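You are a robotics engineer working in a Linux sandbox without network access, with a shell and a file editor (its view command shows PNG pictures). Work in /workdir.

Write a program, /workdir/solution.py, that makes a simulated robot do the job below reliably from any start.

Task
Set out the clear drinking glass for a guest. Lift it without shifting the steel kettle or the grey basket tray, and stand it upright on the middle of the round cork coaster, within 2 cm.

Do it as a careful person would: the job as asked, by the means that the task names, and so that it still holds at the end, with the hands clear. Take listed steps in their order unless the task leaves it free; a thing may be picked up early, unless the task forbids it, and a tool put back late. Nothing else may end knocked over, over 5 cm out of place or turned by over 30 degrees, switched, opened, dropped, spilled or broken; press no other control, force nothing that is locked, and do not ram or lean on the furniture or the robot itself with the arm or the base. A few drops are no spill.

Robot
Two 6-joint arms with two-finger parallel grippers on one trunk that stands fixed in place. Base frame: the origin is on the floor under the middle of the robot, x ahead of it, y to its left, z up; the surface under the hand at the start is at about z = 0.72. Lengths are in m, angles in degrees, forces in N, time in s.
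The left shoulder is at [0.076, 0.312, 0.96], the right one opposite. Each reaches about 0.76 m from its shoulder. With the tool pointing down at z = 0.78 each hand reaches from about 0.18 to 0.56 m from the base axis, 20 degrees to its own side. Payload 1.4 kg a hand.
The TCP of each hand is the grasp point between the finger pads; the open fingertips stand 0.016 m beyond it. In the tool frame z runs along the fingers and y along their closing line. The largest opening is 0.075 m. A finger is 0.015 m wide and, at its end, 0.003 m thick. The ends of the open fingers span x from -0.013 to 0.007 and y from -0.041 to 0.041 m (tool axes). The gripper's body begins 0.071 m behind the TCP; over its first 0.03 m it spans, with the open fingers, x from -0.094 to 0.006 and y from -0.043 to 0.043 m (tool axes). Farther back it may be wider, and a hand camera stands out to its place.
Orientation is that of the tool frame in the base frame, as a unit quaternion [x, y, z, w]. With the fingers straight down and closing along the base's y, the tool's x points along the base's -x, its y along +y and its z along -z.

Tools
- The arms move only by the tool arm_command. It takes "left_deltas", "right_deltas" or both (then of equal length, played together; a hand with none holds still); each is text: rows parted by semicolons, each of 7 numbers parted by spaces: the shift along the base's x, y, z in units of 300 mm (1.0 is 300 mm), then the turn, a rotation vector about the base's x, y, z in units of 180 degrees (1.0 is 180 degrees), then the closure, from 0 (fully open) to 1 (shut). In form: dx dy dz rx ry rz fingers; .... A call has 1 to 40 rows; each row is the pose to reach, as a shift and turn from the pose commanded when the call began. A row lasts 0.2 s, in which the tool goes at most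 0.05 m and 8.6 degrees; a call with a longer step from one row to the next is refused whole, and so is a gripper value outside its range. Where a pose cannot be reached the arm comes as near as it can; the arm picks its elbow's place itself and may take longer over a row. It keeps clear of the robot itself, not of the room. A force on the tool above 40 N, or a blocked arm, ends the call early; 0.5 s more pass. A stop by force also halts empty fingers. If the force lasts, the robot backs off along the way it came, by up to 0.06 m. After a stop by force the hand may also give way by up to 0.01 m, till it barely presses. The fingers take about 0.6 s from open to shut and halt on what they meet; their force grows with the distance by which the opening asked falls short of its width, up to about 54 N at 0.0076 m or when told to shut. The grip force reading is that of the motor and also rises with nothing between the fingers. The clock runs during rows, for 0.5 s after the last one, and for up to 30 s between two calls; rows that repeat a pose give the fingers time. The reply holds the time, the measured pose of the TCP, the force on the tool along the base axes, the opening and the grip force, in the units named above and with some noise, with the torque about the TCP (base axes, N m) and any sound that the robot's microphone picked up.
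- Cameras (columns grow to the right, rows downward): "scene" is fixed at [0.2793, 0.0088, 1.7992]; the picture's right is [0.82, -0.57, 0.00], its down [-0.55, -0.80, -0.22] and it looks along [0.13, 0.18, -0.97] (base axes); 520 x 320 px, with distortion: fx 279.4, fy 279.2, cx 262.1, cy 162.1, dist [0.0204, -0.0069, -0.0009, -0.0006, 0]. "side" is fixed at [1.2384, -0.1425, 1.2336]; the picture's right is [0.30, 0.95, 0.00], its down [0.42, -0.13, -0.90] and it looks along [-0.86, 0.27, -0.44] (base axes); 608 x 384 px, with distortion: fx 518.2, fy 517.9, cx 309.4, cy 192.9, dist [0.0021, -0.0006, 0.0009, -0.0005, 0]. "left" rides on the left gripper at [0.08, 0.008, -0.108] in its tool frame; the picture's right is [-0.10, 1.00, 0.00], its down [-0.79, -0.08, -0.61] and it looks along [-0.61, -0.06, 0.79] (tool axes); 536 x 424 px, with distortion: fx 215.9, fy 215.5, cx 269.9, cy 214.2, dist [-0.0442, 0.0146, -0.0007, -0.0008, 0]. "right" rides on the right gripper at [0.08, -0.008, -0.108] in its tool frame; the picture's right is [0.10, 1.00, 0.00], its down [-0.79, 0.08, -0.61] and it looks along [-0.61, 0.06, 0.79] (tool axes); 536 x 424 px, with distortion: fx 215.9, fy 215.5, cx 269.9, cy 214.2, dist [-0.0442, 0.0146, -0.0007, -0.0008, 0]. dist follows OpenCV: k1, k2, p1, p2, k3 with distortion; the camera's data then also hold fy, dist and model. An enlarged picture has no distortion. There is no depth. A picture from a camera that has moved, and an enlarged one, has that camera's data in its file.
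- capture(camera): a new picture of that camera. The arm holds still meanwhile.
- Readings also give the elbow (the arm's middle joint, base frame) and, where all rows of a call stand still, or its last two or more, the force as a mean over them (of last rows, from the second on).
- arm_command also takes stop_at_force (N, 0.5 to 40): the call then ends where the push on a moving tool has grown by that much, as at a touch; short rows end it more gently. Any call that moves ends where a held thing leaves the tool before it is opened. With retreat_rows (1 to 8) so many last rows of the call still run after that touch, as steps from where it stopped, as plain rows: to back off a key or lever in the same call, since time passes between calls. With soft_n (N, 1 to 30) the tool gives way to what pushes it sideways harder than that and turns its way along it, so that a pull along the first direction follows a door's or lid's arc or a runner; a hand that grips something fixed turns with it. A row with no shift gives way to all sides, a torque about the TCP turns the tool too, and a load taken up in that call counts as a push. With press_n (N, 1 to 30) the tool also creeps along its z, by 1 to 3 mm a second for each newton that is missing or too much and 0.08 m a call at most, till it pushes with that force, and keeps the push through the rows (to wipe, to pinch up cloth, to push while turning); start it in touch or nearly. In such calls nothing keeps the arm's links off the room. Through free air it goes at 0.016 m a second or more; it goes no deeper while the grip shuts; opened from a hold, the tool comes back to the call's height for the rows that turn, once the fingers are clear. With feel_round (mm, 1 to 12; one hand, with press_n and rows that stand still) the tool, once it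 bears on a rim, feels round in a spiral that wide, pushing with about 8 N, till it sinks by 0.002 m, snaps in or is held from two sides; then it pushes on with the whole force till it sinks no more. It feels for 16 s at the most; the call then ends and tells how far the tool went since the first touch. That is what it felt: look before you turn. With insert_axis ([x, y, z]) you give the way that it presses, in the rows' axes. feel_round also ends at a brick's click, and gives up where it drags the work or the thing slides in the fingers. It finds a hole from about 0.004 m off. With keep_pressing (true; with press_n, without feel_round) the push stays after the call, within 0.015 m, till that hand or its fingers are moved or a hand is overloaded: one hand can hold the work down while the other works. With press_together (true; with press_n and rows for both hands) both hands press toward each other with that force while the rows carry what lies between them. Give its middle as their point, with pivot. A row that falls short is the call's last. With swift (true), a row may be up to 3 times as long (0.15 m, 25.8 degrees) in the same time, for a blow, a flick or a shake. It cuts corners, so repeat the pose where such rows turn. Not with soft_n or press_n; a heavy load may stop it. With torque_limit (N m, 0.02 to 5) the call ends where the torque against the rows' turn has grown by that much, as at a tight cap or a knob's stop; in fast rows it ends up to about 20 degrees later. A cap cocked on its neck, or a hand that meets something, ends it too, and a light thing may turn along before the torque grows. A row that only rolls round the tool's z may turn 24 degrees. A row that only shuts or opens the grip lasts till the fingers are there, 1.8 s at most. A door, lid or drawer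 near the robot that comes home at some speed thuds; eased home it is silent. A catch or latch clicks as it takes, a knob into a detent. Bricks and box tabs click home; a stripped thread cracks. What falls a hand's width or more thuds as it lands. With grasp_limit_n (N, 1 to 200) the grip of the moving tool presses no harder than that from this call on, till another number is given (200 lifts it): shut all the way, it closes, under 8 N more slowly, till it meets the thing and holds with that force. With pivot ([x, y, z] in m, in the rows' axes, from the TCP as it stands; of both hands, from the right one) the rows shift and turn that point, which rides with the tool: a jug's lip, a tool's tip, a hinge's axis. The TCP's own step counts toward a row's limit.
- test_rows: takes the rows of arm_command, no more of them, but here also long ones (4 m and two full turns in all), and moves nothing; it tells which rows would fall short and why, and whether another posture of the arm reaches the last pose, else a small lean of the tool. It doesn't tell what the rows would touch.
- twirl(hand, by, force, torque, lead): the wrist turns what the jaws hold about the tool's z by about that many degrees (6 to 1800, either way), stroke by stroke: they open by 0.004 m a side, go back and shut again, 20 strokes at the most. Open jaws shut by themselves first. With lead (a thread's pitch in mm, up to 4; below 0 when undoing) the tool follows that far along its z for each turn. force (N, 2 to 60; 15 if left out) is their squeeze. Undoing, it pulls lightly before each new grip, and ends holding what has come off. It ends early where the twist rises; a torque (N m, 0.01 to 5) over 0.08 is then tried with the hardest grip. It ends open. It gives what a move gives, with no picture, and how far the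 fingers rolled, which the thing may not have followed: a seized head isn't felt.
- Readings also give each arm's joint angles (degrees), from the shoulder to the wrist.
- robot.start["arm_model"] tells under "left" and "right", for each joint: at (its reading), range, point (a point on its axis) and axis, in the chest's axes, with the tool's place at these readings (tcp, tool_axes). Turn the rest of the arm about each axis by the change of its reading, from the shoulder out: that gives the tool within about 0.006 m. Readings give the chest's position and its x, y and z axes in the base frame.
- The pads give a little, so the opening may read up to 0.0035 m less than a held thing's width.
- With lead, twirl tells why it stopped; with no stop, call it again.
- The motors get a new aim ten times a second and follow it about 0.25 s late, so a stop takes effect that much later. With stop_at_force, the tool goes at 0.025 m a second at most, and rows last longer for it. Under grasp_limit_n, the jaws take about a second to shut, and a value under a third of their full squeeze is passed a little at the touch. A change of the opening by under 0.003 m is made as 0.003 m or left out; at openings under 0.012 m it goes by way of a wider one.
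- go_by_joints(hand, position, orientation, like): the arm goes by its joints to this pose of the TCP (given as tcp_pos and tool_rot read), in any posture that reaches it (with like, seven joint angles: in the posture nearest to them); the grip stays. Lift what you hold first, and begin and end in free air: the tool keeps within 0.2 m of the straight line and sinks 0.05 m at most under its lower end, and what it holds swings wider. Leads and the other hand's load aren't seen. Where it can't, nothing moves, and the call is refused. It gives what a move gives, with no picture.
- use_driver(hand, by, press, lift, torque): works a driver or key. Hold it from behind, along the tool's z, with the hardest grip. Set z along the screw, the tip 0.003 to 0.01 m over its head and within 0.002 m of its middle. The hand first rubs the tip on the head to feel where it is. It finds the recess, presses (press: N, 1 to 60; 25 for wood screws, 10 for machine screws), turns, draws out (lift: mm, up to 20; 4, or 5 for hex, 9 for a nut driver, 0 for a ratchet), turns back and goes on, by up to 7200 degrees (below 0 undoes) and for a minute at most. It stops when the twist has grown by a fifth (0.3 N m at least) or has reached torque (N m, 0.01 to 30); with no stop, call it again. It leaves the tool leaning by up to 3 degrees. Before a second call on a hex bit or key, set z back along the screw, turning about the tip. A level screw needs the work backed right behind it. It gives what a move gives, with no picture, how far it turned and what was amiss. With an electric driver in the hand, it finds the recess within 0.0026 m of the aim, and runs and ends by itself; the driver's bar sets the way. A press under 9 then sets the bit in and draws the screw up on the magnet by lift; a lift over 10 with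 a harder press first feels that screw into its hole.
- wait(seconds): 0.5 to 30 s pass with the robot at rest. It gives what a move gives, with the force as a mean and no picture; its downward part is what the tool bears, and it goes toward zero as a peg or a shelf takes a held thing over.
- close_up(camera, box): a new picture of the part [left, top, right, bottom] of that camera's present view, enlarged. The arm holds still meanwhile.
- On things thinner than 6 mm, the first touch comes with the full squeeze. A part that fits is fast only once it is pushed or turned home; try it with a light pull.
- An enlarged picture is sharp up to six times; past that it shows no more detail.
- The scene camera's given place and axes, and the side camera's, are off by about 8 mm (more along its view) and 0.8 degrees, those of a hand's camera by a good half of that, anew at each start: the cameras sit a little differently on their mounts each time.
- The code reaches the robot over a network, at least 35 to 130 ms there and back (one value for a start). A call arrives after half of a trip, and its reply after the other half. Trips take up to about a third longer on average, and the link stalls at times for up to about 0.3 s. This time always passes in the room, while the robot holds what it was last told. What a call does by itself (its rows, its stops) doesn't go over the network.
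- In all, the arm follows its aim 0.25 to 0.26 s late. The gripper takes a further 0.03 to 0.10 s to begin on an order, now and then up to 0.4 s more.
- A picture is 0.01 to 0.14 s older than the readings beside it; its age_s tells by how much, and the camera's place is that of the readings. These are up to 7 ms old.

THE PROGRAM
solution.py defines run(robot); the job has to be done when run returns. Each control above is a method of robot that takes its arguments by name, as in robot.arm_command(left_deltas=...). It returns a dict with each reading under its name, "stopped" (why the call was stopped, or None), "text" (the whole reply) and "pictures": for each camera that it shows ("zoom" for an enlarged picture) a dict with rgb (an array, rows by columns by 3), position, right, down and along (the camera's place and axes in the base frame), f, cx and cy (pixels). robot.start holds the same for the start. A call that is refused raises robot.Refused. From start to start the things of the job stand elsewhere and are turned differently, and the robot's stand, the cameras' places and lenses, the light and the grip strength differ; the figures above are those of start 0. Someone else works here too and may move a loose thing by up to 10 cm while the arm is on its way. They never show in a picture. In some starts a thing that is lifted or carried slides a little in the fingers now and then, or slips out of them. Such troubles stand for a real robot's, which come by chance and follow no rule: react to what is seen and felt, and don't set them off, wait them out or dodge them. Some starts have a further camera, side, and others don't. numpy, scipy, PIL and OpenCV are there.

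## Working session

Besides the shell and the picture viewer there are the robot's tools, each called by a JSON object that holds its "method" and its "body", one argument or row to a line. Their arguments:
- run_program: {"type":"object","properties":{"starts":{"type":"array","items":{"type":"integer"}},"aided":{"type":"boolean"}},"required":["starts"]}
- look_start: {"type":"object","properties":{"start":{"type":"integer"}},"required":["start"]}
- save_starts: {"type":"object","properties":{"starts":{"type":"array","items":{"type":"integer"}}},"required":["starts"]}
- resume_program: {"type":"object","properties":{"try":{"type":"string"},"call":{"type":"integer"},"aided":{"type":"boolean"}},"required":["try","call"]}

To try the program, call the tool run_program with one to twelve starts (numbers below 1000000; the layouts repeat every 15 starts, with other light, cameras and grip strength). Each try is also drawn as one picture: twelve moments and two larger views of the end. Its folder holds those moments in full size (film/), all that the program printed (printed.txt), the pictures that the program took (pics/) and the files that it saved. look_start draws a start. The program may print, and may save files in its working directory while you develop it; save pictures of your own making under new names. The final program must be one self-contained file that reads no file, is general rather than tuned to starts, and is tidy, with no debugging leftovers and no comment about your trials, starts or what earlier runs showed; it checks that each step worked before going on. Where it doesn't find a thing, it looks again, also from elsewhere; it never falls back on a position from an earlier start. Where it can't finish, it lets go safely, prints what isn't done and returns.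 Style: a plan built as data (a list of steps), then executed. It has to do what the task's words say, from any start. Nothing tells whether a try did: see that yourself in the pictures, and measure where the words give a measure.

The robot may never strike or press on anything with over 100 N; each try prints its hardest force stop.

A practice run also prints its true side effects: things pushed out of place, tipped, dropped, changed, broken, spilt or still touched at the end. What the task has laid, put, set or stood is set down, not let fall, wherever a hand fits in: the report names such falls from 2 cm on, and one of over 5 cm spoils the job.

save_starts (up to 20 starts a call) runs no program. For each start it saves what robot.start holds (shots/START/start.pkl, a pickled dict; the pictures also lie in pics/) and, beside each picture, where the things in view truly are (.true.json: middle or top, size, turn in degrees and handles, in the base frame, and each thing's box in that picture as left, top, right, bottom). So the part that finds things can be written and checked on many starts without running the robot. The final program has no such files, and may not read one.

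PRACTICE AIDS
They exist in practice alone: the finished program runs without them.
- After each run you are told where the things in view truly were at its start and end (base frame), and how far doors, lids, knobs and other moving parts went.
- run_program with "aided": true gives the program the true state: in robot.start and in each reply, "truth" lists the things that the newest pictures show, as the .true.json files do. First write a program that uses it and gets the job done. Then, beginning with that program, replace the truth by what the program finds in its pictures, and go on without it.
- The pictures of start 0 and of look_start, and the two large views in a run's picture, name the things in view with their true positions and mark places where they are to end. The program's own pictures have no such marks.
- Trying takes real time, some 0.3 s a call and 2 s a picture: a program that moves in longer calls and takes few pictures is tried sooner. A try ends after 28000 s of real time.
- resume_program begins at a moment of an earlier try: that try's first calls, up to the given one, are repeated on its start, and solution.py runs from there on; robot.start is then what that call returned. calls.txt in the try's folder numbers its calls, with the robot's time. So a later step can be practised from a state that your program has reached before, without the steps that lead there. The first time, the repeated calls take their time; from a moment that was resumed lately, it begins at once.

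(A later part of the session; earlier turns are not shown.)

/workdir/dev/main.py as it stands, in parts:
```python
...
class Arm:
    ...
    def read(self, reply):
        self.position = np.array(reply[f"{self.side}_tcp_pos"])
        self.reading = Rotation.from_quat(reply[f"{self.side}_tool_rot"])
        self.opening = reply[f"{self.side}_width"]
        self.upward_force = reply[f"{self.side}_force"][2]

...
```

View /workdir/view/m.png

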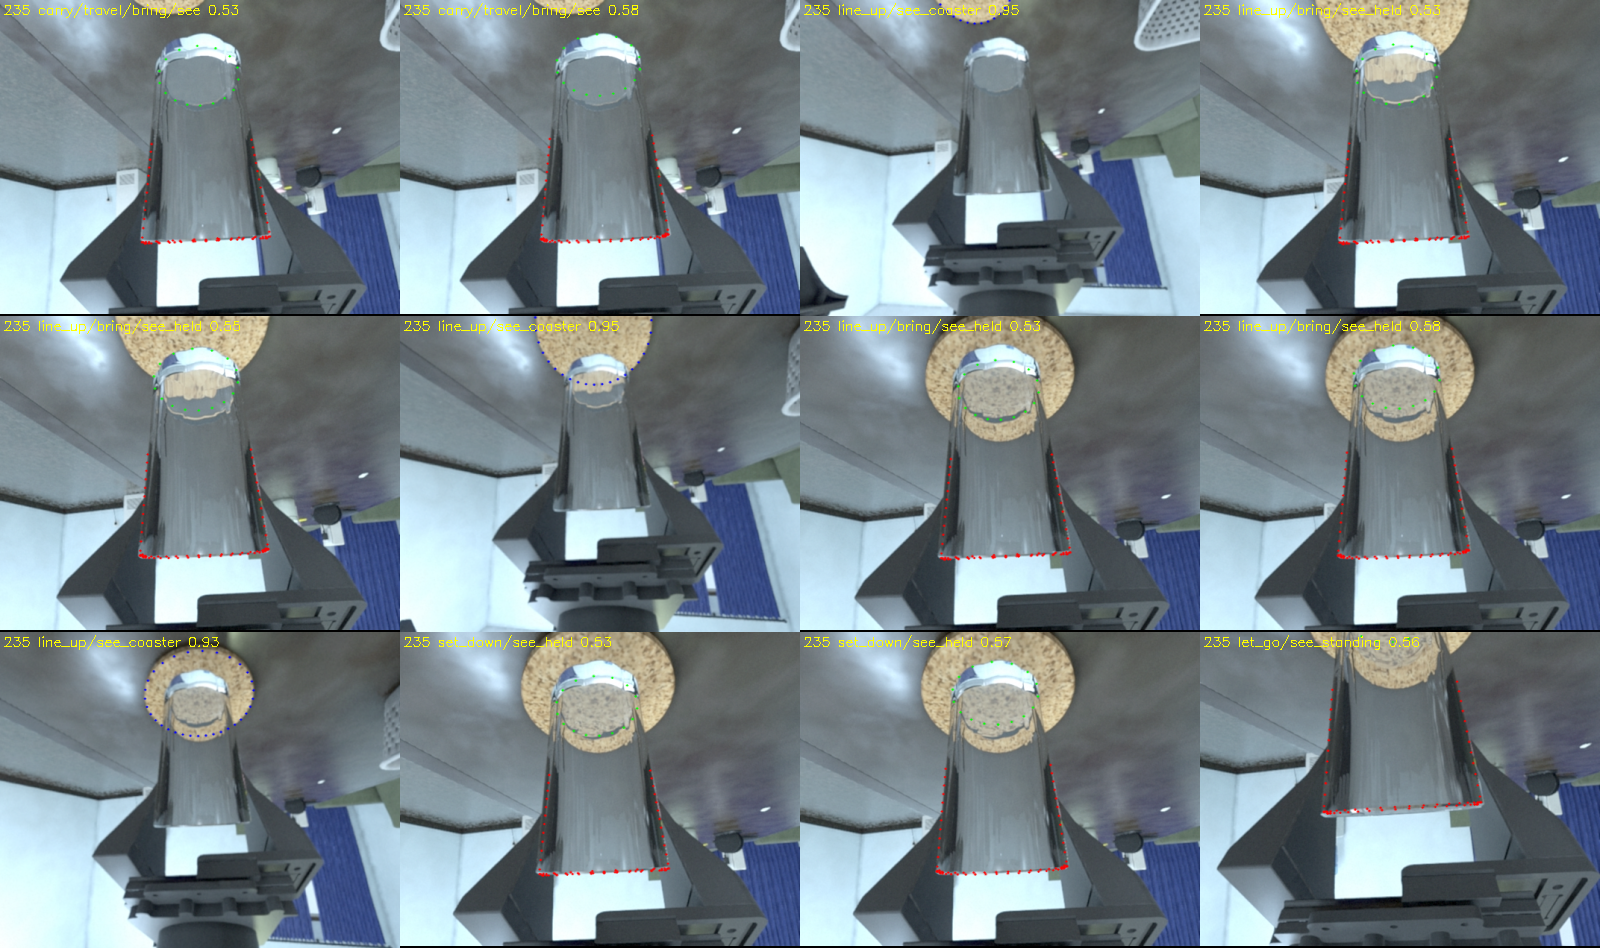

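```bash
cd /workdir && wc -l dev/main.py && sed -n 1,420p dev/main.py
```

```text
932 dev/main.py
"""Take the drinking glass out of the tray and stand it on the middle of the cork coaster."""
import copy
from collections import namedtuple
from functools import partial

import cv2
import numpy as np
from scipy.spatial.transform import Rotation

UP = np.array([0.0, 0.0, 1.0])

# Sizes of the things, in metres.
TABLE_Z = 0.72
GLASS_HEIGHT, RIM_RADIUS, LIP_RADIUS, FOOT_RADIUS, RIM_BEVEL = 0.108, 0.036, 0.0345, 0.0272, 0.0008
COASTER_RADIUS, COASTER_HEIGHT = 0.05, 0.006
COASTER_Z, STANDING_Z = TABLE_Z + COASTER_HEIGHT, TABLE_Z + 0.003
TRAY_HALF, TRAY_CORNER, TRAY_HEIGHT = np.array([0.1355, 0.176]), 0.04, 0.069

# Outline of a finger as its hand's camera sees it: tool axes, y counted from the jaw's face.
FINGER = np.array([[-0.0378, 0.0008, -0.0202], [-0.006, -0.0004, 0.016], [0.0056, -0.0004, 0.0159],
                   [0.0076, 0.0013, 0.0128], [0.007, 0.006, -0.0115], [0.0081, 0.0209, -0.0495]])
FINGER_SAMPLES = (20, 8, 2, 14, 16)

TRUNK_FRONT, CAMERA_BEHIND = 0.215, 0.13   # the hand's camera has to stay ahead of this x; how far it trails the TCP
PITCHES = (30, 35, 40, 45)                 # degrees by which the fingers may point forward from straight down
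DEEP_GRIP, SHALLOW_GRIP = 0.03, 0.018      # the TCP below the glass's rim
LOW_CARRY, HIGH_CARRY = 0.04, 0.11         # the glass's foot above where it stood
CLEAR_Z = TABLE_Z + 0.19                   # from here on up the empty hand passes over the glass
CREEP = 0.004                              # how far the soft arm stretches as the table takes over its load
TOLERANCE = 0.014                          # the glass's middle from the coaster's, as measured
ROUNDS = 16                                # how often the glass is taken up, at the most

# Poses high above the table: degrees toward the arm's own side, and metres from its upright joint.
Perch = namedtuple("Perch", "bearing distance")
ASIDE, FAR_ASIDE, OVERLOOKING = Perch(45, 0.25), Perch(70, 0.25), (Perch(-30, 0.33), Perch(0, 0.33))


class Setback(Exception):
    """A step did not work out; the job has to be looked at and planned afresh."""


def length(vector):
    return float(np.linalg.norm(vector))


def unit(vector):
    return vector / length(vector)


def flat(vector):
    return np.array([vector[0], vector[1], 0.0])


def at_height(point, z):
    return np.array([point[0], point[1], z])


def level_direction(heading):
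    return np.stack([np.cos(heading), np.sin(heading), np.zeros_like(heading)], -1)


def tool_rotation(heading, pitch):
    """The jaws level, and the fingers pitched (degrees) from straight down toward the heading (radians)."""
    return Rotation.from_euler("ZY", [heading, np.radians(180 - pitch)])


# ---------------------------------------------------------------- pictures and model fitting

class View:
    """An undistorted picture with its camera's pose and a map of its edges."""

    def __init__(self, picture):
        self.origin = np.array(picture["position"], float)
        self.axes = np.array([picture["right"], picture["down"], picture["along"]], float)
        self.f = float(picture["f"])
        self.centre = np.array([picture["cx"], picture["cy"]], float)
        self.rgb = np.ascontiguousarray(picture["rgb"])
        if "dist" in picture:
            lens = np.array([[self.f, 0, picture["cx"]], [0, picture.get("fy", self.f), picture["cy"]], [0, 0, 1]])
            ideal = lens.copy()
            ideal[1, 1] = self.f
            self.rgb = cv2.undistort(self.rgb, lens, np.array(picture["dist"], float), None, ideal)
        self.size = np.array(self.rgb.shape[1::-1])
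        tone = cv2.GaussianBlur(np.log(self.rgb.astype(np.float32).mean(2) + 15), (0, 0), 0.9)
        gx, gy = (cv2.Sobel(tone, cv2.CV_32F, *order, scale=1 / 8) for order in ((1, 0), (0, 1)))
        slope = np.hypot(gx, gy) + 1e-6
        self.edges = {0: np.dstack([gx * gx - gy * gy, 2 * gx * gy]) / (slope * (slope + 0.04))[..., None]}

    def posed(self, origin, axes):
        view = copy.copy(self)
        view.origin, view.axes = origin, axes
        return view

    def project(self, points):
        local = (np.asarray(points) - self.origin) @ self.axes.T
        return self.centre + self.f * local[..., :2] / np.maximum(local[..., 2:], 1e-3)

    def on_plane(self, pixels, z):
        xy = (np.asarray(pixels, float) - self.centre) / self.f
        rays = np.concatenate([xy, np.ones_like(xy[..., :1])], -1) @ self.axes
        return self.origin + rays * (z - self.origin[2]) / np.minimum(rays[..., 2:], -1e-3)

    def pixels(self, size, point):
        """How many pixels a thing of this size covers at the point."""
        return size * self.f / length(point - self.origin)

    def box(self, point, radius):
        """The part of the picture that shows a ball of this radius round the point."""
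        middle = self.project(point)
        half = radius * self.f / max((point - self.origin) @ self.axes[2], 0.05)
        half = min(half, self.size.min() / 2)
        middle = np.clip(middle, half, self.size - half)
        return [int(value) for value in (*(middle - half), *(middle + half))]

    def support(self, points, tangents, blur):
        """How well an edge runs through each point along its tangent, from -1 to 1."""
        blur = max(round(blur, 1), 0.1)
        if blur not in self.edges:
            self.edges[blur] = cv2.GaussianBlur(self.edges[0], (0, 0), blur)
        pixels = self.project(points)
        tx, ty = np.moveaxis(self.project(points + 1e-3 * tangents) - pixels, -1, 0)
        edge = sample(self.edges[blur], pixels)
        return -(edge[..., 0] * (tx * tx - ty * ty) + edge[..., 1] * 2 * tx * ty) / (tx * tx + ty * ty + 1e-12)


def sample(image, pixels, beyond=0):
    return cv2.remap(image, pixels.astype(np.float32), None, cv2.INTER_LINEAR, borderValue=beyond)


def circle(radius, z, count):
    angle = (np.arange(count) + 0.5) * 2 * np.pi / count
    cos, sin, zero = np.cos(angle), np.sin(angle), np.zeros(count)
    return np.c_[radius * cos, radius * sin, zero + z], np.c_[-sin, cos, zero]


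def segment(start, end, count):
    along = np.subtract(end, start)
    return start + np.outer((np.arange(count) + 0.5) / count, along), np.tile(unit(along), (count, 1))


def join(*curves):
    return tuple(np.concatenate(part) for part in zip(*curves))


def scatter(score, start, spans, count, keep):
    """The best few of many poses strewn round the start, or round several."""
    poses = np.random.default_rng(0).uniform(-1, 1, (count, len(spans))) @ spans
    poses += np.resize(start, poses.shape)
    scores = np.concatenate([score(part) for part in np.array_split(poses, 1 + count // 3000)])
    return poses[np.argsort(-scores)[:keep]]


def climb(score, poses, spans, rounds, tries=16, shrink=0.85):
    """Improve each pose by ever smaller random steps; gives the poses and scores, best first."""
    rng = np.random.default_rng(0)
    for count in range(rounds):
        steps = rng.normal(size=(len(poses), tries, len(spans))) * shrink ** count
        steps *= rng.random(steps.shape) < 0.6
        steps[:, 0] = 0
        moved = poses[:, None] + steps @ spans
        scores = score(moved.reshape(-1, poses.shape[1])).reshape(len(poses), tries)
        poses = moved[np.arange(len(poses)), scores.argmax(1)]
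    order = np.argsort(-scores.max(1))
    return poses[order], scores.max(1)[order]


def sight_axes(view, point):
    """Sideways, upward and lengthwise of the line of sight to the point."""
    along = unit(point - view.origin)
    side = unit(np.cross(along, UP))
    return np.array([side, np.cross(side, along), along])


# ---------------------------------------------------------------- finding things

class Glass(namedtuple("Glass", "rim axis")):
    """The middle of the glass's rim and the direction from its foot to there."""

    @property
    def foot(self):
        return self.rim - GLASS_HEIGHT * self.axis

    @property
    def lean(self):
        return np.degrees(np.arccos(np.clip(self.axis[2], -1, 1)))


def turn_between(start, end):
    return Rotation.align_vectors([end], [start])[0]


def glass_outline(view, poses, upright, count, whole):
    """Points, tangents and weights of the glass's edges, for poses of rim centre and tilt from upright.

    These are the rim and the upper flanks; with whole, also the lower flanks and the near side of the foot.
    """
    axes = (upright * Rotation.from_rotvec(np.c_[poses[:, 3:], np.zeros(len(poses))])).as_matrix()
    eye = np.einsum("mji,mj->mi", axes, view.origin - poses[:, :3])
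    facing = np.arctan2(eye[:, 1:2], eye[:, :1])
    taper = (RIM_RADIUS - FOOT_RADIUS) / GLASS_HEIGHT
    spread = np.arccos(np.clip((RIM_RADIUS + taper * eye[:, 2:]) / np.hypot(eye[:, :1], eye[:, 1:2]), -1, 1))
    shares = (np.arange(count // 2) + 0.5) / (count // 2)
    beside = np.resize([0.0015, 0.003, 0.0045], (len(shares), 1))
    in_sight = np.where(eye[:, 2:] > 0, np.pi, np.pi / 2)    # from beneath, only the rim's near half shows
    outward = level_direction(facing + in_sight * np.linspace(-1, 1, count))
    along = np.cross(UP, outward)
    parts = [(outward * RIM_RADIUS - RIM_BEVEL * UP, along, 1), (outward * LIP_RADIUS, along, 1)]
    for sign in (-1, 1):
        outward = level_direction(facing + sign * spread)
        along = outward * taper + UP
        flank = outward * RIM_RADIUS - along * shares[:, None] * (0.1 if whole else 0.06) - RIM_BEVEL * UP
        parts += [(flank, along, 1), (flank + outward * beside, along, -0.5)]
    if whole:
        outward = level_direction(facing + 2 * shares - 1)
        foot, along = outward * FOOT_RADIUS - GLASS_HEIGHT * UP, np.cross(UP, outward)
        parts += [(foot, along, 1), (foot + outward * beside, along, -1)]
    points = np.concatenate([curve for curve, _, _ in parts], 1)
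    tangents = np.concatenate([np.broadcast_to(along, curve.shape) for curve, along, _ in parts], 1)
    weights = np.concatenate([np.full(curve.shape[1], weight) for curve, _, weight in parts])
    back = axes.transpose(0, 2, 1)
    return points @ back + poses[:, None, :3], tangents @ back, weights / (3 * count)


def fit_glass(view, guess, reach, tilt, whole=False):
    """The glass in a hand camera's view, and how well it fits.

    It is sought within about reach (m; one figure, or across, ahead and up) and tilt (rad) of the guess.
    """
    upright = turn_between(UP, guess.axis)
    sight = sight_axes(view, guess.rim)
    start = np.r_[guess.rim, 0, 0]
    bounds = np.eye(5) * tilt
    bounds[:3, :3] = np.array([sight[0], np.cross(UP, sight[0]), UP]) * np.reshape(reach, (-1, 1))

    def score(blur, count, strict=True):
        def rate(poses):
            points, tangents, weights = glass_outline(view, poses, upright, count, whole)
            support = view.support(points, tangents, view.pixels(blur, guess.rim))
            strayed = (poses - start) @ np.linalg.inv(bounds)
            return support @ (weights if strict else weights.clip(0)) - 0.02 * (strayed ** 2).sum(1)
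        return rate

    def spans(across, depth, turn):
        block = np.eye(5) * min(turn, tilt)
        block[:3, :3] = sight * np.minimum([[across], [across], [depth]], np.max(reach))
        return block

    poses = start[None]
    if np.max(reach) > 0.005:
        count = int(8000 * max(1, (np.max(reach) / 0.03) ** 2))
        poses = scatter(score(0.003, 24, False), start, bounds, count, 40)
        poses, _ = climb(score(0.0013, 32, False), poses, spans(0.003, 0.008, 0.03), 8, shrink=0.75)
    poses = scatter(score(0.0005, 48), poses[:4], spans(0.004, 0.02, 0.1), 4000 * len(poses[:2]), 40)
    poses, _ = climb(score(0.0004, 48), poses, spans(0.0006, 0.003, 0.012), 8)
    poses, scores = climb(score(0.0002, 96), poses[:6], spans(0.0003, 0.0012, 0.005), 12, 24)
    return Glass(poses[0, :3], (upright * Rotation.from_rotvec([*poses[0, 3:], 0])).apply(UP)), scores[0]


def fit_rim(view, guess, reach):
    """The rim of the standing glass as it is seen from afar, and how well the fainter half of it fits."""
    def score(blur, count, faintest=6):
        points, tangents = join(circle(RIM_RADIUS, 0, count), circle(RIM_RADIUS - 0.0025, 0, count))

        def rate(poses):
            support = view.support(points + poses[:, None], tangents, view.pixels(blur, guess))
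            arcs = support.reshape(len(poses), 2, 12, -1).mean((1, 3))
            return np.sort(arcs, 1)[:, :faintest].mean(1)
        return rate

    poses = scatter(score(0.002, 24), guess, np.diag([reach, reach, 0]), 2000 + int(1.5e6 * reach ** 2), 60)
    spans = np.diag([0.002, 0.002, 0.006])
    poses, scores = climb(score(0.0007, 48), poses, spans, 10, shrink=0.75)
    poses, _ = climb(score(0.0007, 48, 12), poses[:1], spans, 10, 48, 0.75)
    return view.on_plane(view.project(poses[0]), guess[2]), scores[0]


def fit_tray(view):
    """The middle and heading of the tray's rim in the overhead view, and how well it fits."""
    def score(blur, count):
        corners, tangents = circle(TRAY_CORNER, 0, 2 * count + 2)
        inner = np.r_[TRAY_HALF - TRAY_CORNER, 0]
        curves = [(corners + np.sign(corners) * inner, tangents)]
        for sign in (-1, 1):
            curves.append(segment([sign * TRAY_HALF[0], -inner[1], 0], [sign * TRAY_HALF[0], inner[1], 0], count))
            curves.append(segment([-inner[0], sign * TRAY_HALF[1], 0], [inner[0], sign * TRAY_HALF[1], 0], count))
        points, tangents = join(*curves)

        def rate(poses):
            back = Rotation.from_rotvec(-poses[:, 3:] * UP).as_matrix()
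            return view.support(points @ back + poses[:, None, :3], tangents @ back, blur).mean(1)
        return rate

    rim_z = TABLE_Z + TRAY_HEIGHT
    poses = scatter(score(3, 7), np.array([0.55, 0, rim_z, 0]), np.diag([0.4, 0.7, 0, np.pi / 2]), 150000, 60)
    poses, _ = climb(score(1.5, 21), poses, np.diag([0.008, 0.008, 0.008, 0.05]), 10)
    poses, scores = climb(score(0.6, 21), poses, np.diag([0.002, 0.002, 0.004, 0.01]), 10)
    return view.on_plane(view.project(poses[0, :3]), rim_z), poses[0, 3], scores[0]


def warmth_map(view, glass):
    """How much warmer each pixel's colour is than most of the picture; NaN where the glass is in the way."""
    red, _, blue = cv2.GaussianBlur(view.rgb.astype(np.float32), (0, 0), 1.2).transpose(2, 0, 1)
    warmth = (red - blue) / (red + blue + 70)
    warmth -= np.median(warmth)
    if glass is not None:
        turn = turn_between(UP, glass.axis)
        hull = np.r_[turn.apply(circle(RIM_RADIUS + 0.003, 0, 24)[0]) + glass.rim,
                     turn.apply(circle(FOOT_RADIUS + 0.005, -0.002, 24)[0]) + glass.foot]
        cv2.fillConvexPoly(warmth, cv2.convexHull(view.project(hull).astype(np.int32)), np.nan)
    return warmth


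def fit_coaster(view, guess, reach, glass=None):
    """The middle of the coaster's top within reach of the guess, and how well the visible part of its edge fits."""
    warmth = warmth_map(view, glass)
    outward = circle(1, 0, 48)[0]
    pixel = 1 / view.pixels(1, guess)
    near = outward @ (view.origin - guess) > COASTER_RADIUS
    edge = outward * (COASTER_RADIUS + pixel) - COASTER_HEIGHT * np.outer(near, UP)

    def fits(poses, gap):
        inside, outside = (sample(warmth, view.project(poses[:, None] + edge + outward * offset), np.nan)
                           for offset in np.array([-1, 1]) * (gap + pixel))
        return np.tanh((inside - outside.clip(0) - 0.03).clip(0) / 0.08)

    def score(gap):
        return lambda poses: np.nansum(fits(poses, gap), 1)

    poses = scatter(score(0.008), guess, np.diag([reach, reach, 0]), 2000 + int(8e4 * reach ** 2), 20)
    sight = sight_axes(view, poses[0])
    poses, _ = climb(score(0.004), poses, sight * [[0.004], [0.004], [0.008]], 10)
    poses, _ = climb(score(0.0005), poses[:5], sight * [[0.001], [0.001], [0.004]], 12)
    best = fits(poses[:1], 0.004)
    return poses[0], np.nansum(best) / max(np.isfinite(best).sum(), best.size / 3)


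def fit_camera(views):
    """How far a hand's camera sits from its given place, from (view in tool axes, opening) of its fingers."""
    outlines = []
    for view, opening in views:
        sides = [(FINGER + [0, opening / 2, 0]) * [1, sign, 1] for sign in (-1, 1)]
        first = 0 if opening > 0.01 else 2
        outlines.append((view, *join(*(segment(side[i], side[i + 1], FINGER_SAMPLES[i])
                                       for side in sides for i in range(first, len(FINGER_SAMPLES))))))

    def score(blur):
        return lambda shifts: np.mean([view.support(points - shifts[:, None], tangents, blur).mean(1)
                                       for view, points, tangents in outlines], 0)

    axes = views[0][0].axes
    shifts = scatter(score(3), np.zeros(3), axes * [[0.012], [0.012], [0.022]], 8000, 30)
    shifts, _ = climb(score(1.5), shifts, axes * [[0.001], [0.001], [0.002]], 10)
    shifts, scores = climb(score(0.6), shifts[:5], axes * [[0.0003], [0.0003], [0.001]], 14)
    return shifts[0], scores[0]


# ---------------------------------------------------------------- the robot

class FixedCamera:
    def __init__(self, robot, name):
        self.robot, self.name = robot, name
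        self.whole = View(robot.start["pictures"][name])

    def look(self, point=None, radius=None):
        """A picture of the surroundings of the point, or else of the whole view."""
        if point is None:
            return View(self.robot.capture(camera=self.name)["pictures"][self.name])
        return View(self.robot.close_up(camera=self.name, box=self.whole.box(point, radius))["pictures"]["zoom"])


class Arm:
    """One arm with its gripper and camera.

    The joints give, so the hand is turned a few degrees from its reading. `slack` holds that turn as
    the camera last saw it, and `rotation` is the reading with the slack added.
    """

    def __init__(self, robot, side):
        self.robot, self.side = robot, side
        self.outward = 1 if side == "left" else -1
        self.closure = 0.0
        self.margin = 0.02
        self.slack = Rotation.identity()
        self.read(robot.start)
        view = View(robot.start["pictures"][side])
        self.camera = view.posed(self.reading.inv().apply(view.origin - self.position),
                                 view.axes @ self.reading.as_matrix())
        self.camera_shift = np.zeros(3)
        self.finger_views = []
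        model = robot.start["arm_model"][side]
        joints = np.array(model["point"]) + robot.start["chest position"]
        self.shoulder = at_height(joints[0], joints[1, 2])
        self.shoulder_out = length(flat(joints[1] - joints[0]))
        self.span = length(joints[3] - joints[1]) + length(joints[4] - joints[3])
        self.wrist = np.array(model["tool_axes"]) @ (np.array(model["point"][4]) - model["tcp"])

    def read(self, reply):
        self.position = np.array(reply[f"{self.side}_tcp_pos"])
        self.reading = Rotation.from_quat(reply[f"{self.side}_tool_rot"])
        self.opening = reply[f"{self.side}_width"]
        self.upward_force = reply[f"{self.side}_force"][2]

    @property
    def rotation(self):
        return self.reading * self.slack

    @property
    def ahead(self):
        """The level direction in which the fingers point."""
        return unit(np.cross(self.rotation.apply([0, 1, 0]), UP))

    @property
    def holding(self):
        return self.closure == 1 and 0.05 < self.opening < 0.074

    def polar(self, point):
        """Bearing, distance and height of a point, about the arm's upright joint."""
        way = flat(point - self.shoulder)
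        return np.array([np.arctan2(way[1], way[0]), length(way), point[2]])
```

```bash
cd /workdir && sed -n 420,940p dev/main.py
```

```text
    def point_at(self, bearing, distance, z):
        return at_height(self.shoulder + distance * level_direction(bearing), z)

    def heading_at(self, point):
        """The way to point the hand there: along the arm, but turned aside where its camera would meet the trunk."""
        bearing = self.polar(point)[0]
        least = np.arccos(np.clip((point[0] - TRUNK_FRONT) / CAMERA_BEHIND, 0, 1))
        return np.copysign(max(abs(bearing), least), bearing)

    def spare_reach(self, points, pitch):
        """How much farther out than the points the TCP can go at this pitch, less a margin."""
        back, _, rise = tool_rotation(0, pitch).apply(self.wrist)
        rise = points[..., 2] + rise - self.shoulder[2]
        reach = self.shoulder_out + np.sqrt(self.span ** 2 - rise ** 2) - back - self.margin
        return reach - np.linalg.norm((points - self.shoulder)[..., :2], axis=-1)

    def strained(self, position, rotation):
        """Whether the arm would be all but straight in this pose."""
        _, distance, z = self.polar(position + (rotation * self.slack.inv()).apply(self.wrist))
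        return np.hypot(distance - self.shoulder_out, z - self.shoulder[2]) > self.span - 0.03

    def move(self, position, rotation=None, step=0.03, settle=2):
        """Swing to the pose round the upright joint, easing in and out; gives the reason if it was stopped."""
        start, end = self.polar(self.position), self.polar(position)
        turn = np.zeros(3) if rotation is None else (rotation * self.rotation.inv()).as_rotvec()
        way = length((end - start) * [max(start[1], end[1]), 1, 1])
        count = int(np.ceil(max(min(way / step, 36), length(turn) / np.radians(5), 2)))
        times = np.minimum(np.arange(1, count + settle + 1) / count, 1)
        rows = [[*(self.point_at(*(start + share * (end - start))) - self.position) / 0.3, *share * turn / np.pi,
                 self.closure] for share in times ** 2 * (3 - 2 * times)]
        text = ";".join(" ".join(f"{value:.5f}" for value in row) for row in rows)
        try:
            reply = self.robot.arm_command(**{f"{self.side}_deltas": text})
        except self.robot.Refused as refusal:
            raise Setback(f"a move of the {self.side} arm was refused ({refusal})") from None
        self.read(reply)
        if any("out of reach" in key for key in reply):
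            self.margin = 0.04
            raise Setback(f"the {self.side} arm cannot reach the pose")
        return reply["stopped"]

    def go(self, position, rotation=None, **options):
        stopped = self.move(position, rotation, **options)
        if stopped:
            raise Setback(f"the {self.side} arm was stopped ({stopped})")

    def heaved(self, height):
        """The pose after a small swing about the shoulder, whose spring takes up a change of load that way."""
        turn = Rotation.from_rotvec(np.cross(unit(flat(self.position - self.shoulder)), UP) * height / self.span)
        position = self.shoulder + turn.apply(self.position - self.shoulder)
        return at_height(position, self.position[2] + height), turn * self.rotation

    def sink(self):
        """Go down in short steps till what the hand holds stands on something, so that the hand follows no longer."""
        stalls, free = 0, self.upward_force
        while stalls < 2 and self.holding:
            before = self.position[2]
            if before < TABLE_Z + GLASS_HEIGHT / 2:
                self.withdraw()
                raise Setback("nothing bears the glass there")
            self.move(self.position - 0.006 * UP)
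            if before - self.position[2] > 0.002:
                stalls, free = 0, self.upward_force
            else:
                stalls += 2 if self.upward_force > free + 4 else 1

    def set_grip(self, closure):
        self.closure = closure
        self.move(self.position)
        if closure == 0 and self.opening < 0.073:
            raise Setback(f"the {self.side} hand does not open")

    def withdraw(self):
        """Rise from among the things on the table, drawing in a stretched arm on the way."""
        for _ in range(3):
            bearing, distance, z = self.polar(self.position)
            if z > CLEAR_Z:
                return
            back = np.clip(distance - 0.3, 0, 0.035)
            self.go(self.position + 0.07 * UP - back * self.ahead, step=0.015, settle=0)

    def park(self, pose):
        """Go to one of the poses high above the table, and open the hand if it is empty."""
        bearing = self.outward * np.radians(pose.bearing)
        place = self.point_at(bearing, pose.distance, TABLE_Z + 0.3)
        if length(place - self.position) > 0.03:
            self.withdraw()
            self.go(place, tool_rotation(bearing, 20), settle=0 if pose.bearing > 30 else 2)
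        if self.closure and not self.holding:
            self.set_grip(0)

    def posed(self, view):
        """The view from where this hand's camera really is, as far as that is known."""
        turn = self.rotation
        return view.posed(self.position + turn.apply(self.camera.origin + self.camera_shift),
                          self.camera.axes @ turn.as_matrix().T)

    def look(self, point=None, radius=None):
        """A picture of the surroundings of the point, or else of the whole view."""
        if point is None:
            view = View(self.robot.capture(camera=self.side)["pictures"][self.side])
        else:
            box = self.posed(self.camera).box(point, radius)
            view = View(self.robot.close_up(camera=self.side, box=box)["pictures"]["zoom"])
        self.reading = Rotation.from_matrix(view.axes.T @ self.camera.axes)
        self.position = view.origin - self.reading.apply(self.camera.origin)
        return self.posed(view)

    def calibrate(self):
        """Add a picture of the fingers, and work out from all of them where the camera sits."""
        view = self.look(self.position + self.rotation.apply([0, 0, -0.012]), 0.055)
        self.finger_views.append((view.posed(self.camera.origin, self.camera.axes), self.opening))
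        self.camera_shift, score = fit_camera(self.finger_views)
        return score

    def level(self, glass):
        """Learn the slack from a glass that stands upright; gives that glass as it then lies from the hand."""
        turn = turn_between(glass.axis, UP)
        self.slack = self.reading.inv() * turn * self.rotation
        return Glass(self.position + turn.apply(glass.rim - self.position), UP)


# ---------------------------------------------------------------- the job

class Tray(namedtuple("Tray", "middle heading")):
    def local(self, points):
        return Rotation.from_rotvec(-self.heading * UP).apply(points - self.middle)[..., :2]

    def outside(self, points):
        """How far the points lie outside the tray's rim; below zero within it."""
        beyond = np.abs(self.local(points)) - TRAY_HALF + TRAY_CORNER
        return np.linalg.norm(beyond.clip(0), axis=-1) + beyond.max(-1).clip(None, 0) - TRAY_CORNER


Leg = namedtuple("Leg", "arm goal on_coaster")
Step = namedtuple("Step", "name action")


def execute(plan):
    """Take the steps in turn, and tell whether all of them worked."""
    for step in plan:
        try:
            step.action()
        except Setback as setback:
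            print(f"Could not {step.name}: {setback}.")
            return False
    return True


class Job:
    """What is known of the table, and the steps that move the glass.

    `tray`, `coaster` and `rim` are places as surveyed. `glass` and `target` are places as the working hand
    finds them, which differ from those by `bias`. `grasp` is the held glass in that hand's tool axes.
    """

    def __init__(self, robot):
        self.arms = [Arm(robot, side) for side in ("left", "right")]
        self.fixed = [FixedCamera(robot, name) for name in ("scene", "side") if name in robot.start["pictures"]]
        self.overhead = self.fixed[0]
        self.inspected = []
        self.tray = self.coaster = self.rim = self.expected = None
        self.glass = self.target = self.grasp = None
        self.bias = np.zeros(3)
        self.least_depth = self.noted_opening = 0.0
        self.stood_by_hand = True

    # Surveying

    def lookouts(self):
        """The cameras to survey with, one after the other, each with the poses that the arms take for it."""
        aside, far_aside = ([(arm, pose) for arm in self.arms] for pose in (ASIDE, FAR_ASIDE))
        lookouts = [(self.overhead, aside)] + [(eye, far_aside) for eye in self.fixed]
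        for arm, other in (self.arms, self.arms[::-1]):
            lookouts += [(arm, [(other, ASIDE), (arm, pose)]) for pose in OVERLOOKING]
        return lookouts

    def survey(self):
        """Find the tray, the coaster and the glass afresh, from one lookout after the other."""
        self.tray = self.coaster = self.rim = None
        self.inspected = []
        for eye, poses in self.lookouts():
            if execute([Step("move an arm for a look", partial(arm.park, pose)) for arm, pose in poses]):
                self.find_missing(eye)
            if self.rim is not None:
                self.expected = self.rim
                return
        missing = "tray" if self.tray is None else "coaster" if self.coaster is None else "glass standing upright"
        raise Setback(f"no camera finds the {missing}")

    def find_missing(self, eye):
        view = eye.look()
        if self.tray is None:
            middle, heading, score = fit_tray(view)
            self.tray = Tray(middle, heading) if score > (0.45 if eye is self.overhead else 0.6) else None
        if self.coaster is None:
            place, score = fit_coaster(view, np.array([0.7, 0, COASTER_Z]), 0.6)
            self.coaster = view.on_plane(view.project(place), COASTER_Z) if score > 0.4 else None
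        if self.tray is not None and self.coaster is not None:
            self.rim = self.find_rim(eye)

    def find_rim(self, eye):
        """Look where the glass should be, then round the tray and the coaster; what is doubtful, from close by."""
        doubtful = []
        for place in (self.expected, self.tray.middle, self.coaster):
            if place is not None:
                guess = at_height(place, STANDING_Z + GLASS_HEIGHT)
                rim, score = fit_rim(eye.look(guess, 0.2), guess, 0.17)
                if eye is self.overhead and score > 0.3:
                    return rim
                doubtful.append((score, rim))
        for _, rim in sorted(doubtful, key=lambda sighting: -sighting[0]):
            arm = self.nearest_arm(rim)
            if self.pitch_for(arm, rim) and all(length(rim - place) > 0.04 for place in self.inspected):
                if execute(self.parking_plan() + [Step("make out the glass", partial(self.inspect, arm, rim))]):
                    return at_height(self.glass.rim, rim[2])
        return None

    def inspect(self, arm, rim):
        self.inspected.append(rim)
        self.stand_off(arm, rim, 0.1, 0.14, PITCHES[0])
        self.see_standing(arm, rim, 0.06, 0.1, least=0.42)

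    def measure(self):
        """Near the coaster, take it and the glass from one enlarged picture, so that the camera's errors cancel."""
        if self.miss() < 0.1:
            view = self.overhead.look(self.coaster + 0.04 * UP, 0.12)
            self.rim, _ = fit_rim(view, self.rim, 0.025)
            place, _ = fit_coaster(view, self.coaster, 0.03, Glass(self.rim, UP))
            self.coaster = view.on_plane(view.project(place), COASTER_Z)

    def miss(self):
        return length(flat(self.rim - self.coaster))

    def done(self):
        return self.stood_by_hand and self.miss() < TOLERANCE

    # Planning

    def pitch_for(self, arm, *places):
        """The steepest pitch at which the arm can lift the glass at all the places, or None."""
        points = np.array([at_height(place, STANDING_Z + GLASS_HEIGHT + HIGH_CARRY - DEEP_GRIP) for place in places])
        return next((pitch for pitch in PITCHES if arm.spare_reach(points, pitch).min() > 0), None)

    def free_spot(self, arms):
        """A place for the glass on the table between tray and coaster that these arms reach."""
        coaster = self.tray.local(self.coaster)
        low, high = np.minimum(-TRAY_HALF, coaster - COASTER_RADIUS), np.maximum(TRAY_HALF, coaster + COASTER_RADIUS)
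        spots = np.stack(np.meshgrid(*(np.arange(a, b, 0.005) for a, b in zip(low, high))), -1).reshape(-1, 2)
        places = Rotation.from_rotvec(self.tray.heading * UP).apply(np.c_[spots, np.zeros(len(spots))])
        places += at_height(self.tray.middle, STANDING_Z + GLASS_HEIGHT + HIGH_CARRY - DEEP_GRIP)
        room = [np.minimum(spots - low, high - spots).min(1) - 0.06, self.tray.outside(places) - 0.06,
                np.linalg.norm(spots - coaster, axis=1) - 0.1, places[:, 0] - TRUNK_FRONT - CAMERA_BEHIND]
        room += [arm.spare_reach(places, PITCHES[-1]) for arm in arms]
        return at_height(places[np.min(room, 0).argmax()], TABLE_Z)

    def nearest_arm(self, place):
        return min(self.arms, key=lambda arm: arm.polar(place)[1])

    def next_leg(self):
        """Straight to the coaster if one arm can do it; else to a spot where the other arm takes over."""
        pitches = [(self.pitch_for(arm, self.rim, self.coaster), arm) for arm in self.arms]
        direct = sorted(((pitch, arm) for pitch, arm in pitches if pitch), key=lambda choice: choice[0])
        if direct:
            return Leg(direct[0][1], self.coaster, True)
        last = self.nearest_arm(self.coaster)
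        if last is self.nearest_arm(self.rim) or self.pitch_for(last, self.rim):
            return Leg(last, self.coaster, True)
        return Leg(self.nearest_arm(self.rim), self.free_spot(self.arms), False)

    def carry_height(self, arm, start, end):
        """Low over the bare table, high where the tray is near the way."""
        way = [arm.point_at(*polar) for polar in np.linspace(arm.polar(start), arm.polar(end), 20)]
        return LOW_CARRY if self.tray.outside(np.array(way)).min() > 0.05 else HIGH_CARRY

    def parking_plan(self):
        return [Step("move an arm aside", partial(arm.park, ASIDE)) for arm in self.arms]

    def survey_plan(self):
        return [Step("survey the table", self.survey), *self.parking_plan(), Step("measure the miss", self.measure)]

    def moving_plan(self):
        leg = self.next_leg()
        steps = [Step("approach the glass", partial(self.approach, leg)),
                 Step("put the fingers round the glass", partial(self.straddle, leg.arm)),
                 Step("grip the glass", partial(self.grip, leg.arm)),
                 Step("lift the glass", partial(self.lift, leg.arm))]
        for height in sorted({LOW_CARRY, self.carry_height(leg.arm, self.rim, leg.goal)}):
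            steps.append(Step("raise the glass", partial(self.rise, leg.arm, height)))
        return steps + self.placing_plan(leg)

    def placing_plan(self, leg):
        return [Step("carry the glass", partial(self.carry, leg)),
                Step("line the glass up", partial(self.line_up, leg)),
                Step("set the glass down", partial(self.set_down, leg.arm)),
                Step("let go of the glass", partial(self.let_go, leg.arm))]

    def put_back_plan(self, detour):
        """Stand a glass that is still in a hand where it came from or, if that is far, by detour on a free spot."""
        for arm in self.arms:
            if arm.holding:
                far = length(flat(self.held(arm).foot - self.glass.foot)) > 0.05
                goal = self.free_spot([arm]) if far and detour else at_height(self.rim, STANDING_Z)
                return self.placing_plan(Leg(arm, goal, False))
        return []

    def release_plan(self):
        """Stand a glass that is still in a hand on whatever is beneath it."""
        return [step for arm in self.arms if arm.holding
                for step in (Step("lower the glass", arm.sink), Step("let go of the glass", partial(self.let_go, arm)))]

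    # Watching the glass from the hand

    def see_standing(self, arm, rim, reach, tilt, least=0.27):
        glass, score = fit_glass(arm.look(rim - 0.015 * UP, 0.07 + reach), Glass(rim, UP), reach, tilt)
        if score < least or length(glass.rim - rim) > 2 * reach:
            raise Setback("the glass does not stand where it was seen")
        self.glass = arm.level(glass)

    def see_held(self, arm):
        """Check that the glass is still in the hand, and see how it sits there now."""
        if not arm.holding:
            raise Setback("the glass is not in the hand")
        view = arm.look(self.held(arm).rim - 0.05 * UP, 0.095)
        known = self.held(arm)
        lower = Glass(known.rim + (DEEP_GRIP / 2 - self.depth) * known.axis, known.axis)
        kept, kept_score = fit_glass(view, known, 0.004, 0.04, whole=True)
        slid, slid_score = fit_glass(view, lower, (0.004, 0.008, 0.02), 0.2, whole=True)
        if slid_score > max(kept_score + 0.15, 0.3):
            self.note_grasp(arm, slid)
        elif kept_score > 0.3:
            self.note_grasp(arm, kept)
        elif arm.opening > self.noted_opening + 0.001:
            # The glass widens upward, so jaws that have been pushed apart hold it near its rim.
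            self.note_grasp(arm, Glass(arm.position, known.axis))

    def see_coaster(self, arm):
        """Aim at the coaster as the hand's camera sees it, if that is in view."""
        place, score = fit_coaster(arm.look(), self.target, 0.15, self.held(arm))
        if score > 0.5 and abs(place[2] - self.target[2]) < 0.03:
            self.target = place

    def note_grasp(self, arm, glass):
        back = arm.rotation.inv()
        self.grasp = Glass(back.apply(glass.rim - arm.position), back.apply(glass.axis))
        self.noted_opening = arm.opening

    @property
    def depth(self):
        """How far below its rim the glass is held."""
        return self.grasp.rim @ self.grasp.axis

    def check_hold(self):
        """Break off a lift in which the glass has slid far down, so that it is stood down and gripped anew."""
        if self.depth < self.least_depth:
            self.least_depth = -np.inf
            raise Setback("the glass has slid down in the fingers")

    def held(self, arm):
        return Glass(arm.position + arm.rotation.apply(self.grasp.rim), arm.rotation.apply(self.grasp.axis))

    # Picking up

    def stand_off(self, arm, rim, back, height, pitch):
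        heading = arm.heading_at(rim)
        arm.go(rim - back * level_direction(heading) + height * UP, tool_rotation(heading, pitch))

    def approach(self, leg):
        arm = leg.arm
        self.stand_off(arm, self.rim, 0.1, 0.1, self.pitch_for(arm, self.rim) or PITCHES[-1])
        if not arm.finger_views:
            arm.set_grip(1)
            arm.calibrate()
            arm.set_grip(0)
        arm.calibrate()
        self.see_standing(arm, self.rim, 0.06, 0.1, least=0.33)
        self.bias = flat(self.glass.rim - self.rim)
        pitch = self.pitch_for(arm, self.glass.rim, leg.goal + self.bias) or PITCHES[-1] + 3
        self.stand_off(arm, self.glass.rim, 0.04, 0.04, max(pitch - arm.slack.as_rotvec(degrees=True)[1], PITCHES[0]))
        if arm.calibrate() < 0.3:
            raise Setback("the hand's camera does not make out its fingers")
        self.see_standing(arm, self.glass.rim, 0.015, 0.04, least=0.33)

    def grip_depth(self, arm):
        """How far below the rim to grip: less where a fingertip would come near the tray's wall."""
        side = np.cross(UP, arm.ahead)
        tips = [self.rim + along * arm.ahead + across * side for along in (-0.01, 0.015) for across in (-0.044, 0.044)]
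        return DEEP_GRIP if np.abs(self.tray.outside(np.array(tips)) + 0.003).min() > 0.013 else SHALLOW_GRIP

    def straddle(self, arm):
        """The glass all but fills the open jaws: go down behind its widest part, then forward round it."""
        depth = self.grip_depth(arm)
        for back, height in ((0.036, 0.025), (0.036, -0.01), (0.018, -0.7 * depth), (0, -depth)):
            for _ in range(4):
                arm.go(self.glass.rim - back * arm.ahead + height * UP, step=0.015)
                self.see_standing(arm, self.glass.rim, 0.004, 0.02)
                miss = self.glass.rim - back * arm.ahead + height * UP - arm.position
                if abs(miss @ np.cross(UP, arm.ahead)) < (0.0025 if back else 0.004) and length(miss) < 0.01:
                    break
            else:
                raise Setback("the hand does not come into line with the glass")
        self.bias = flat(self.glass.rim - self.rim)

    def grip(self, arm):
        self.note_grasp(arm, self.glass)
        self.least_depth = self.depth / 2
        self.stood_by_hand = False
        arm.set_grip(1)
        self.see_held(arm)

    def lift(self, arm):
        position, rotation = arm.heaved(0.025)
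        arm.go(position + 0.025 * UP, rotation, step=0.012)
        self.see_held(arm)
        self.check_hold()

    # Carrying and putting down

    def bring(self, arm, foot):
        """Bring the held glass's foot to this point, as nearly upright as the arm's reach allows."""
        heading = turn_between(arm.ahead, level_direction(arm.heading_at(foot)))
        righting = turn_between(self.held(arm).axis, UP).as_rotvec()
        for share in np.linspace(1, 0, 5):
            rotation = heading * Rotation.from_rotvec(share * righting) * arm.rotation
            position = foot - rotation.apply(self.grasp.foot)
            if not arm.strained(position, rotation):
                break
        try:
            arm.go(position, rotation, step=0.02)
        finally:
            self.expected = self.held(arm).foot - self.bias
        self.see_held(arm)

    def rise(self, arm, height, place=None):
        """Raise the glass, over the place or else where it stood, till its foot is this high above the table."""
        aim = at_height(self.glass.foot if place is None else place, self.glass.foot[2] + height)
        for _ in range(3):
            if self.held(arm).foot[2] > aim[2] - 0.008:
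                return
            self.bring(arm, aim)
            self.check_hold()
        if self.held(arm).foot[2] < aim[2] - 0.02:
            raise Setback("the arm does not raise the glass")

    def travel(self, arm):
        """Carry the glass over the target, unless it is about there."""
        foot = self.held(arm).foot
        if length(flat(foot - self.target)) < 0.04:
            return False
        height = self.carry_height(arm, foot - self.bias, self.target - self.bias)
        self.rise(arm, height, foot)
        self.bring(arm, at_height(self.target, self.glass.foot[2] + height))
        return True

    def carry(self, leg):
        self.target = leg.goal + self.bias + (self.glass.foot[2] - STANDING_Z) * UP
        self.travel(leg.arm)

    def line_up(self, leg):
        """Lower the glass to just above its place, steering by the coaster as the hand's camera sees it."""
        arm = leg.arm
        for _ in range(8):
            if leg.on_coaster:
                self.see_coaster(arm)
            aim = self.target - CREEP * arm.ahead
            miss = self.held(arm).foot - aim
            if length(flat(miss)) < (0.005 if leg.on_coaster else 0.013) and miss[2] < 0.02:
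                return
            if not self.travel(arm):
                self.bring(arm, aim + max(0.012, 0.4 * miss[2]) * UP)
        if length(flat(self.held(arm).foot - self.target)) > TOLERANCE:
            raise Setback("the glass does not come into line with its place")

    def set_down(self, arm):
        for _ in range(2):
            arm.sink()
            self.see_held(arm)
            if self.held(arm).foot[2] < self.target[2] + 0.01:
                return
        raise Setback("the glass is caught above its place")

    def let_go(self, arm):
        if not arm.holding:
            raise Setback("the glass is not in the hand")
        rim = self.held(arm).foot + GLASS_HEIGHT * UP
        self.stood_by_hand = True
        arm.set_grip(0)
        self.see_standing(arm, rim, 0.008, 0.06)
        side = np.cross(UP, arm.ahead)
        arm.go(arm.position + side * (side @ (self.glass.rim - arm.position)))
        arm.withdraw()


def run(robot):
    job = Job(robot)
    put_aside, put_back = (partial(job.put_back_plan, detour) for detour in (True, False))
    surveyed = execute(job.survey_plan()) or execute(job.survey_plan())
    for _ in range(ROUNDS):
        if not surveyed or job.done():
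            break
        if not any(execute(plan()) for plan in (job.moving_plan, put_aside, put_aside, job.release_plan, put_back)):
            if any(arm.holding for arm in job.arms):
                print("Not done: the glass is still in the hand, with no safe place found to stand it.")
                return
        surveyed = execute(job.survey_plan()) or execute(job.survey_plan())
    if not surveyed:
        execute(job.parking_plan())
        print("Not done: the glass is not seen standing on the coaster.")
    elif job.miss() < TOLERANCE:
        print(f"Done: the glass stands on the coaster, about {1000 * job.miss():.0f} mm from its middle.")
    else:
        print(f"Not done: the glass stands about {1000 * job.miss():.0f} mm from the middle of the coaster.")
```

```bash
cd /workdir && awk 'length > 120 {print FILENAME": "FNR": "length}' dev/main.py; python3 -m pyflakes dev/main.py 2>&1 | head; python3 - <<'E'
import ast,re
src=open('/workdir/dev/main.py').read()
t=ast.parse(src)
names=set()
for n in ast.walk(t):
    if isinstance(n,(ast.FunctionDef,ast.ClassDef)): names.add(n.name)
    if isinstance(n,ast.Name) and isinstance(n.ctx,ast.Store): names.add(n.id)
    if isinstance(n,ast.Attribute) and isinstance(n.ctx,ast.Store): names.add(n.attr)
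    if isinstance(n,ast.arg): names.add(n.arg)
for n in sorted(names):
    c=len(re.findall(r'\b'+re.escape(n)+r'\b',src))
    if c<2: print('only once:',n)
print([l for l in src.splitlines() if re.search(r'truth|open\(|pickle|start \d|trial|debug|imwrite',l)])
E
cat dev/wrap.py | head -60; ls
```

```text
python3.13: No module named pyflakes
only once: lean
only once: run
[]


# ======== dev wrapper ========
import pickle as _pk, sys as _sys, time as _time, traceback as _tb
_LOG=[]
def _where():
    f=_sys._getframe(2); n=[]
    while f:
        if isinstance(f.f_locals.get('self'),Job): n.append(f.f_code.co_name)
        f=f.f_back
    return '/'.join(n[::-1])
def _vd(v): return dict(rgb=v.rgb,position=v.origin,right=v.axes[0],down=v.axes[1],along=v.axes[2],f=v.f,cx=v.centre[0],cy=v.centre[1])
def _plain(x):
    if isinstance(x,View): return _vd(x)
    if isinstance(x,(tuple,list)): return [_plain(y) for y in x]
    if isinstance(x,Rotation): return x.as_quat()
    if isinstance(x,Arm): return x.side
    if isinstance(x,dict): return {k:_plain(v) for k,v in x.items()}
    return x
_JOB=[]
def _arms():
    return {a.side:dict(p=a.position.copy(),read=a.reading.as_quat(),slack=a.slack.as_rotvec(),w=a.opening,shift=a.camera_shift) for a in _JOB[0].arms} if _JOB else {}
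def _hook(name):
    fn=globals()[name]
    def w(*a,**k):
        t=_time.process_time(); r=fn(*a,**k)
        _LOG.append(dict(kind=name,where=_where(),args=_plain(a),kw=_plain(k),out=_plain(r),arms=_arms(),cpu=_time.process_time()-t)); return r
    globals()[name]=w
for _n in [n for n in list(globals()) if n.startswith('fit_')]: _hook(_n)
_ji=Job.__init__
def _init(s,r): _ji(s,r); _JOB[:]=[s]
Job.__init__=_init
class _Proxy:
    def __init__(s,r): s._r=r; s.start=r.start; s.Refused=r.Refused; s.n=0
    def __getattr__(s,n):
        def call(**k):
            o=getattr(s._r,n)(**k); s.n+=1
            _LOG.append(dict(kind=n,n=s.n,where=_where(),kw=k,out={a:b for a,b in o.items() if a not in('pictures',)})); return o
        return call
_run=run
def run(robot):
    try: _run(_Proxy(robot))
    finally: _pk.dump(_LOG,open('log.pkl','wb'))
_SKIP=0
if _SKIP==1:   # every overhead sighting is doubtful
    _fr=fit_rim
    def fit_rim(v,g,r):
        p,s=_fr(v,g,r); return p,s-0.5
if _SKIP==2:   # no overhead lookouts
    _lo=Job.lookouts
    Job.lookouts=lambda s:[l for l in _lo(s) if l[0] is not s.overhead]
dev
pics
runs
shots
solution.py
start0
view
```

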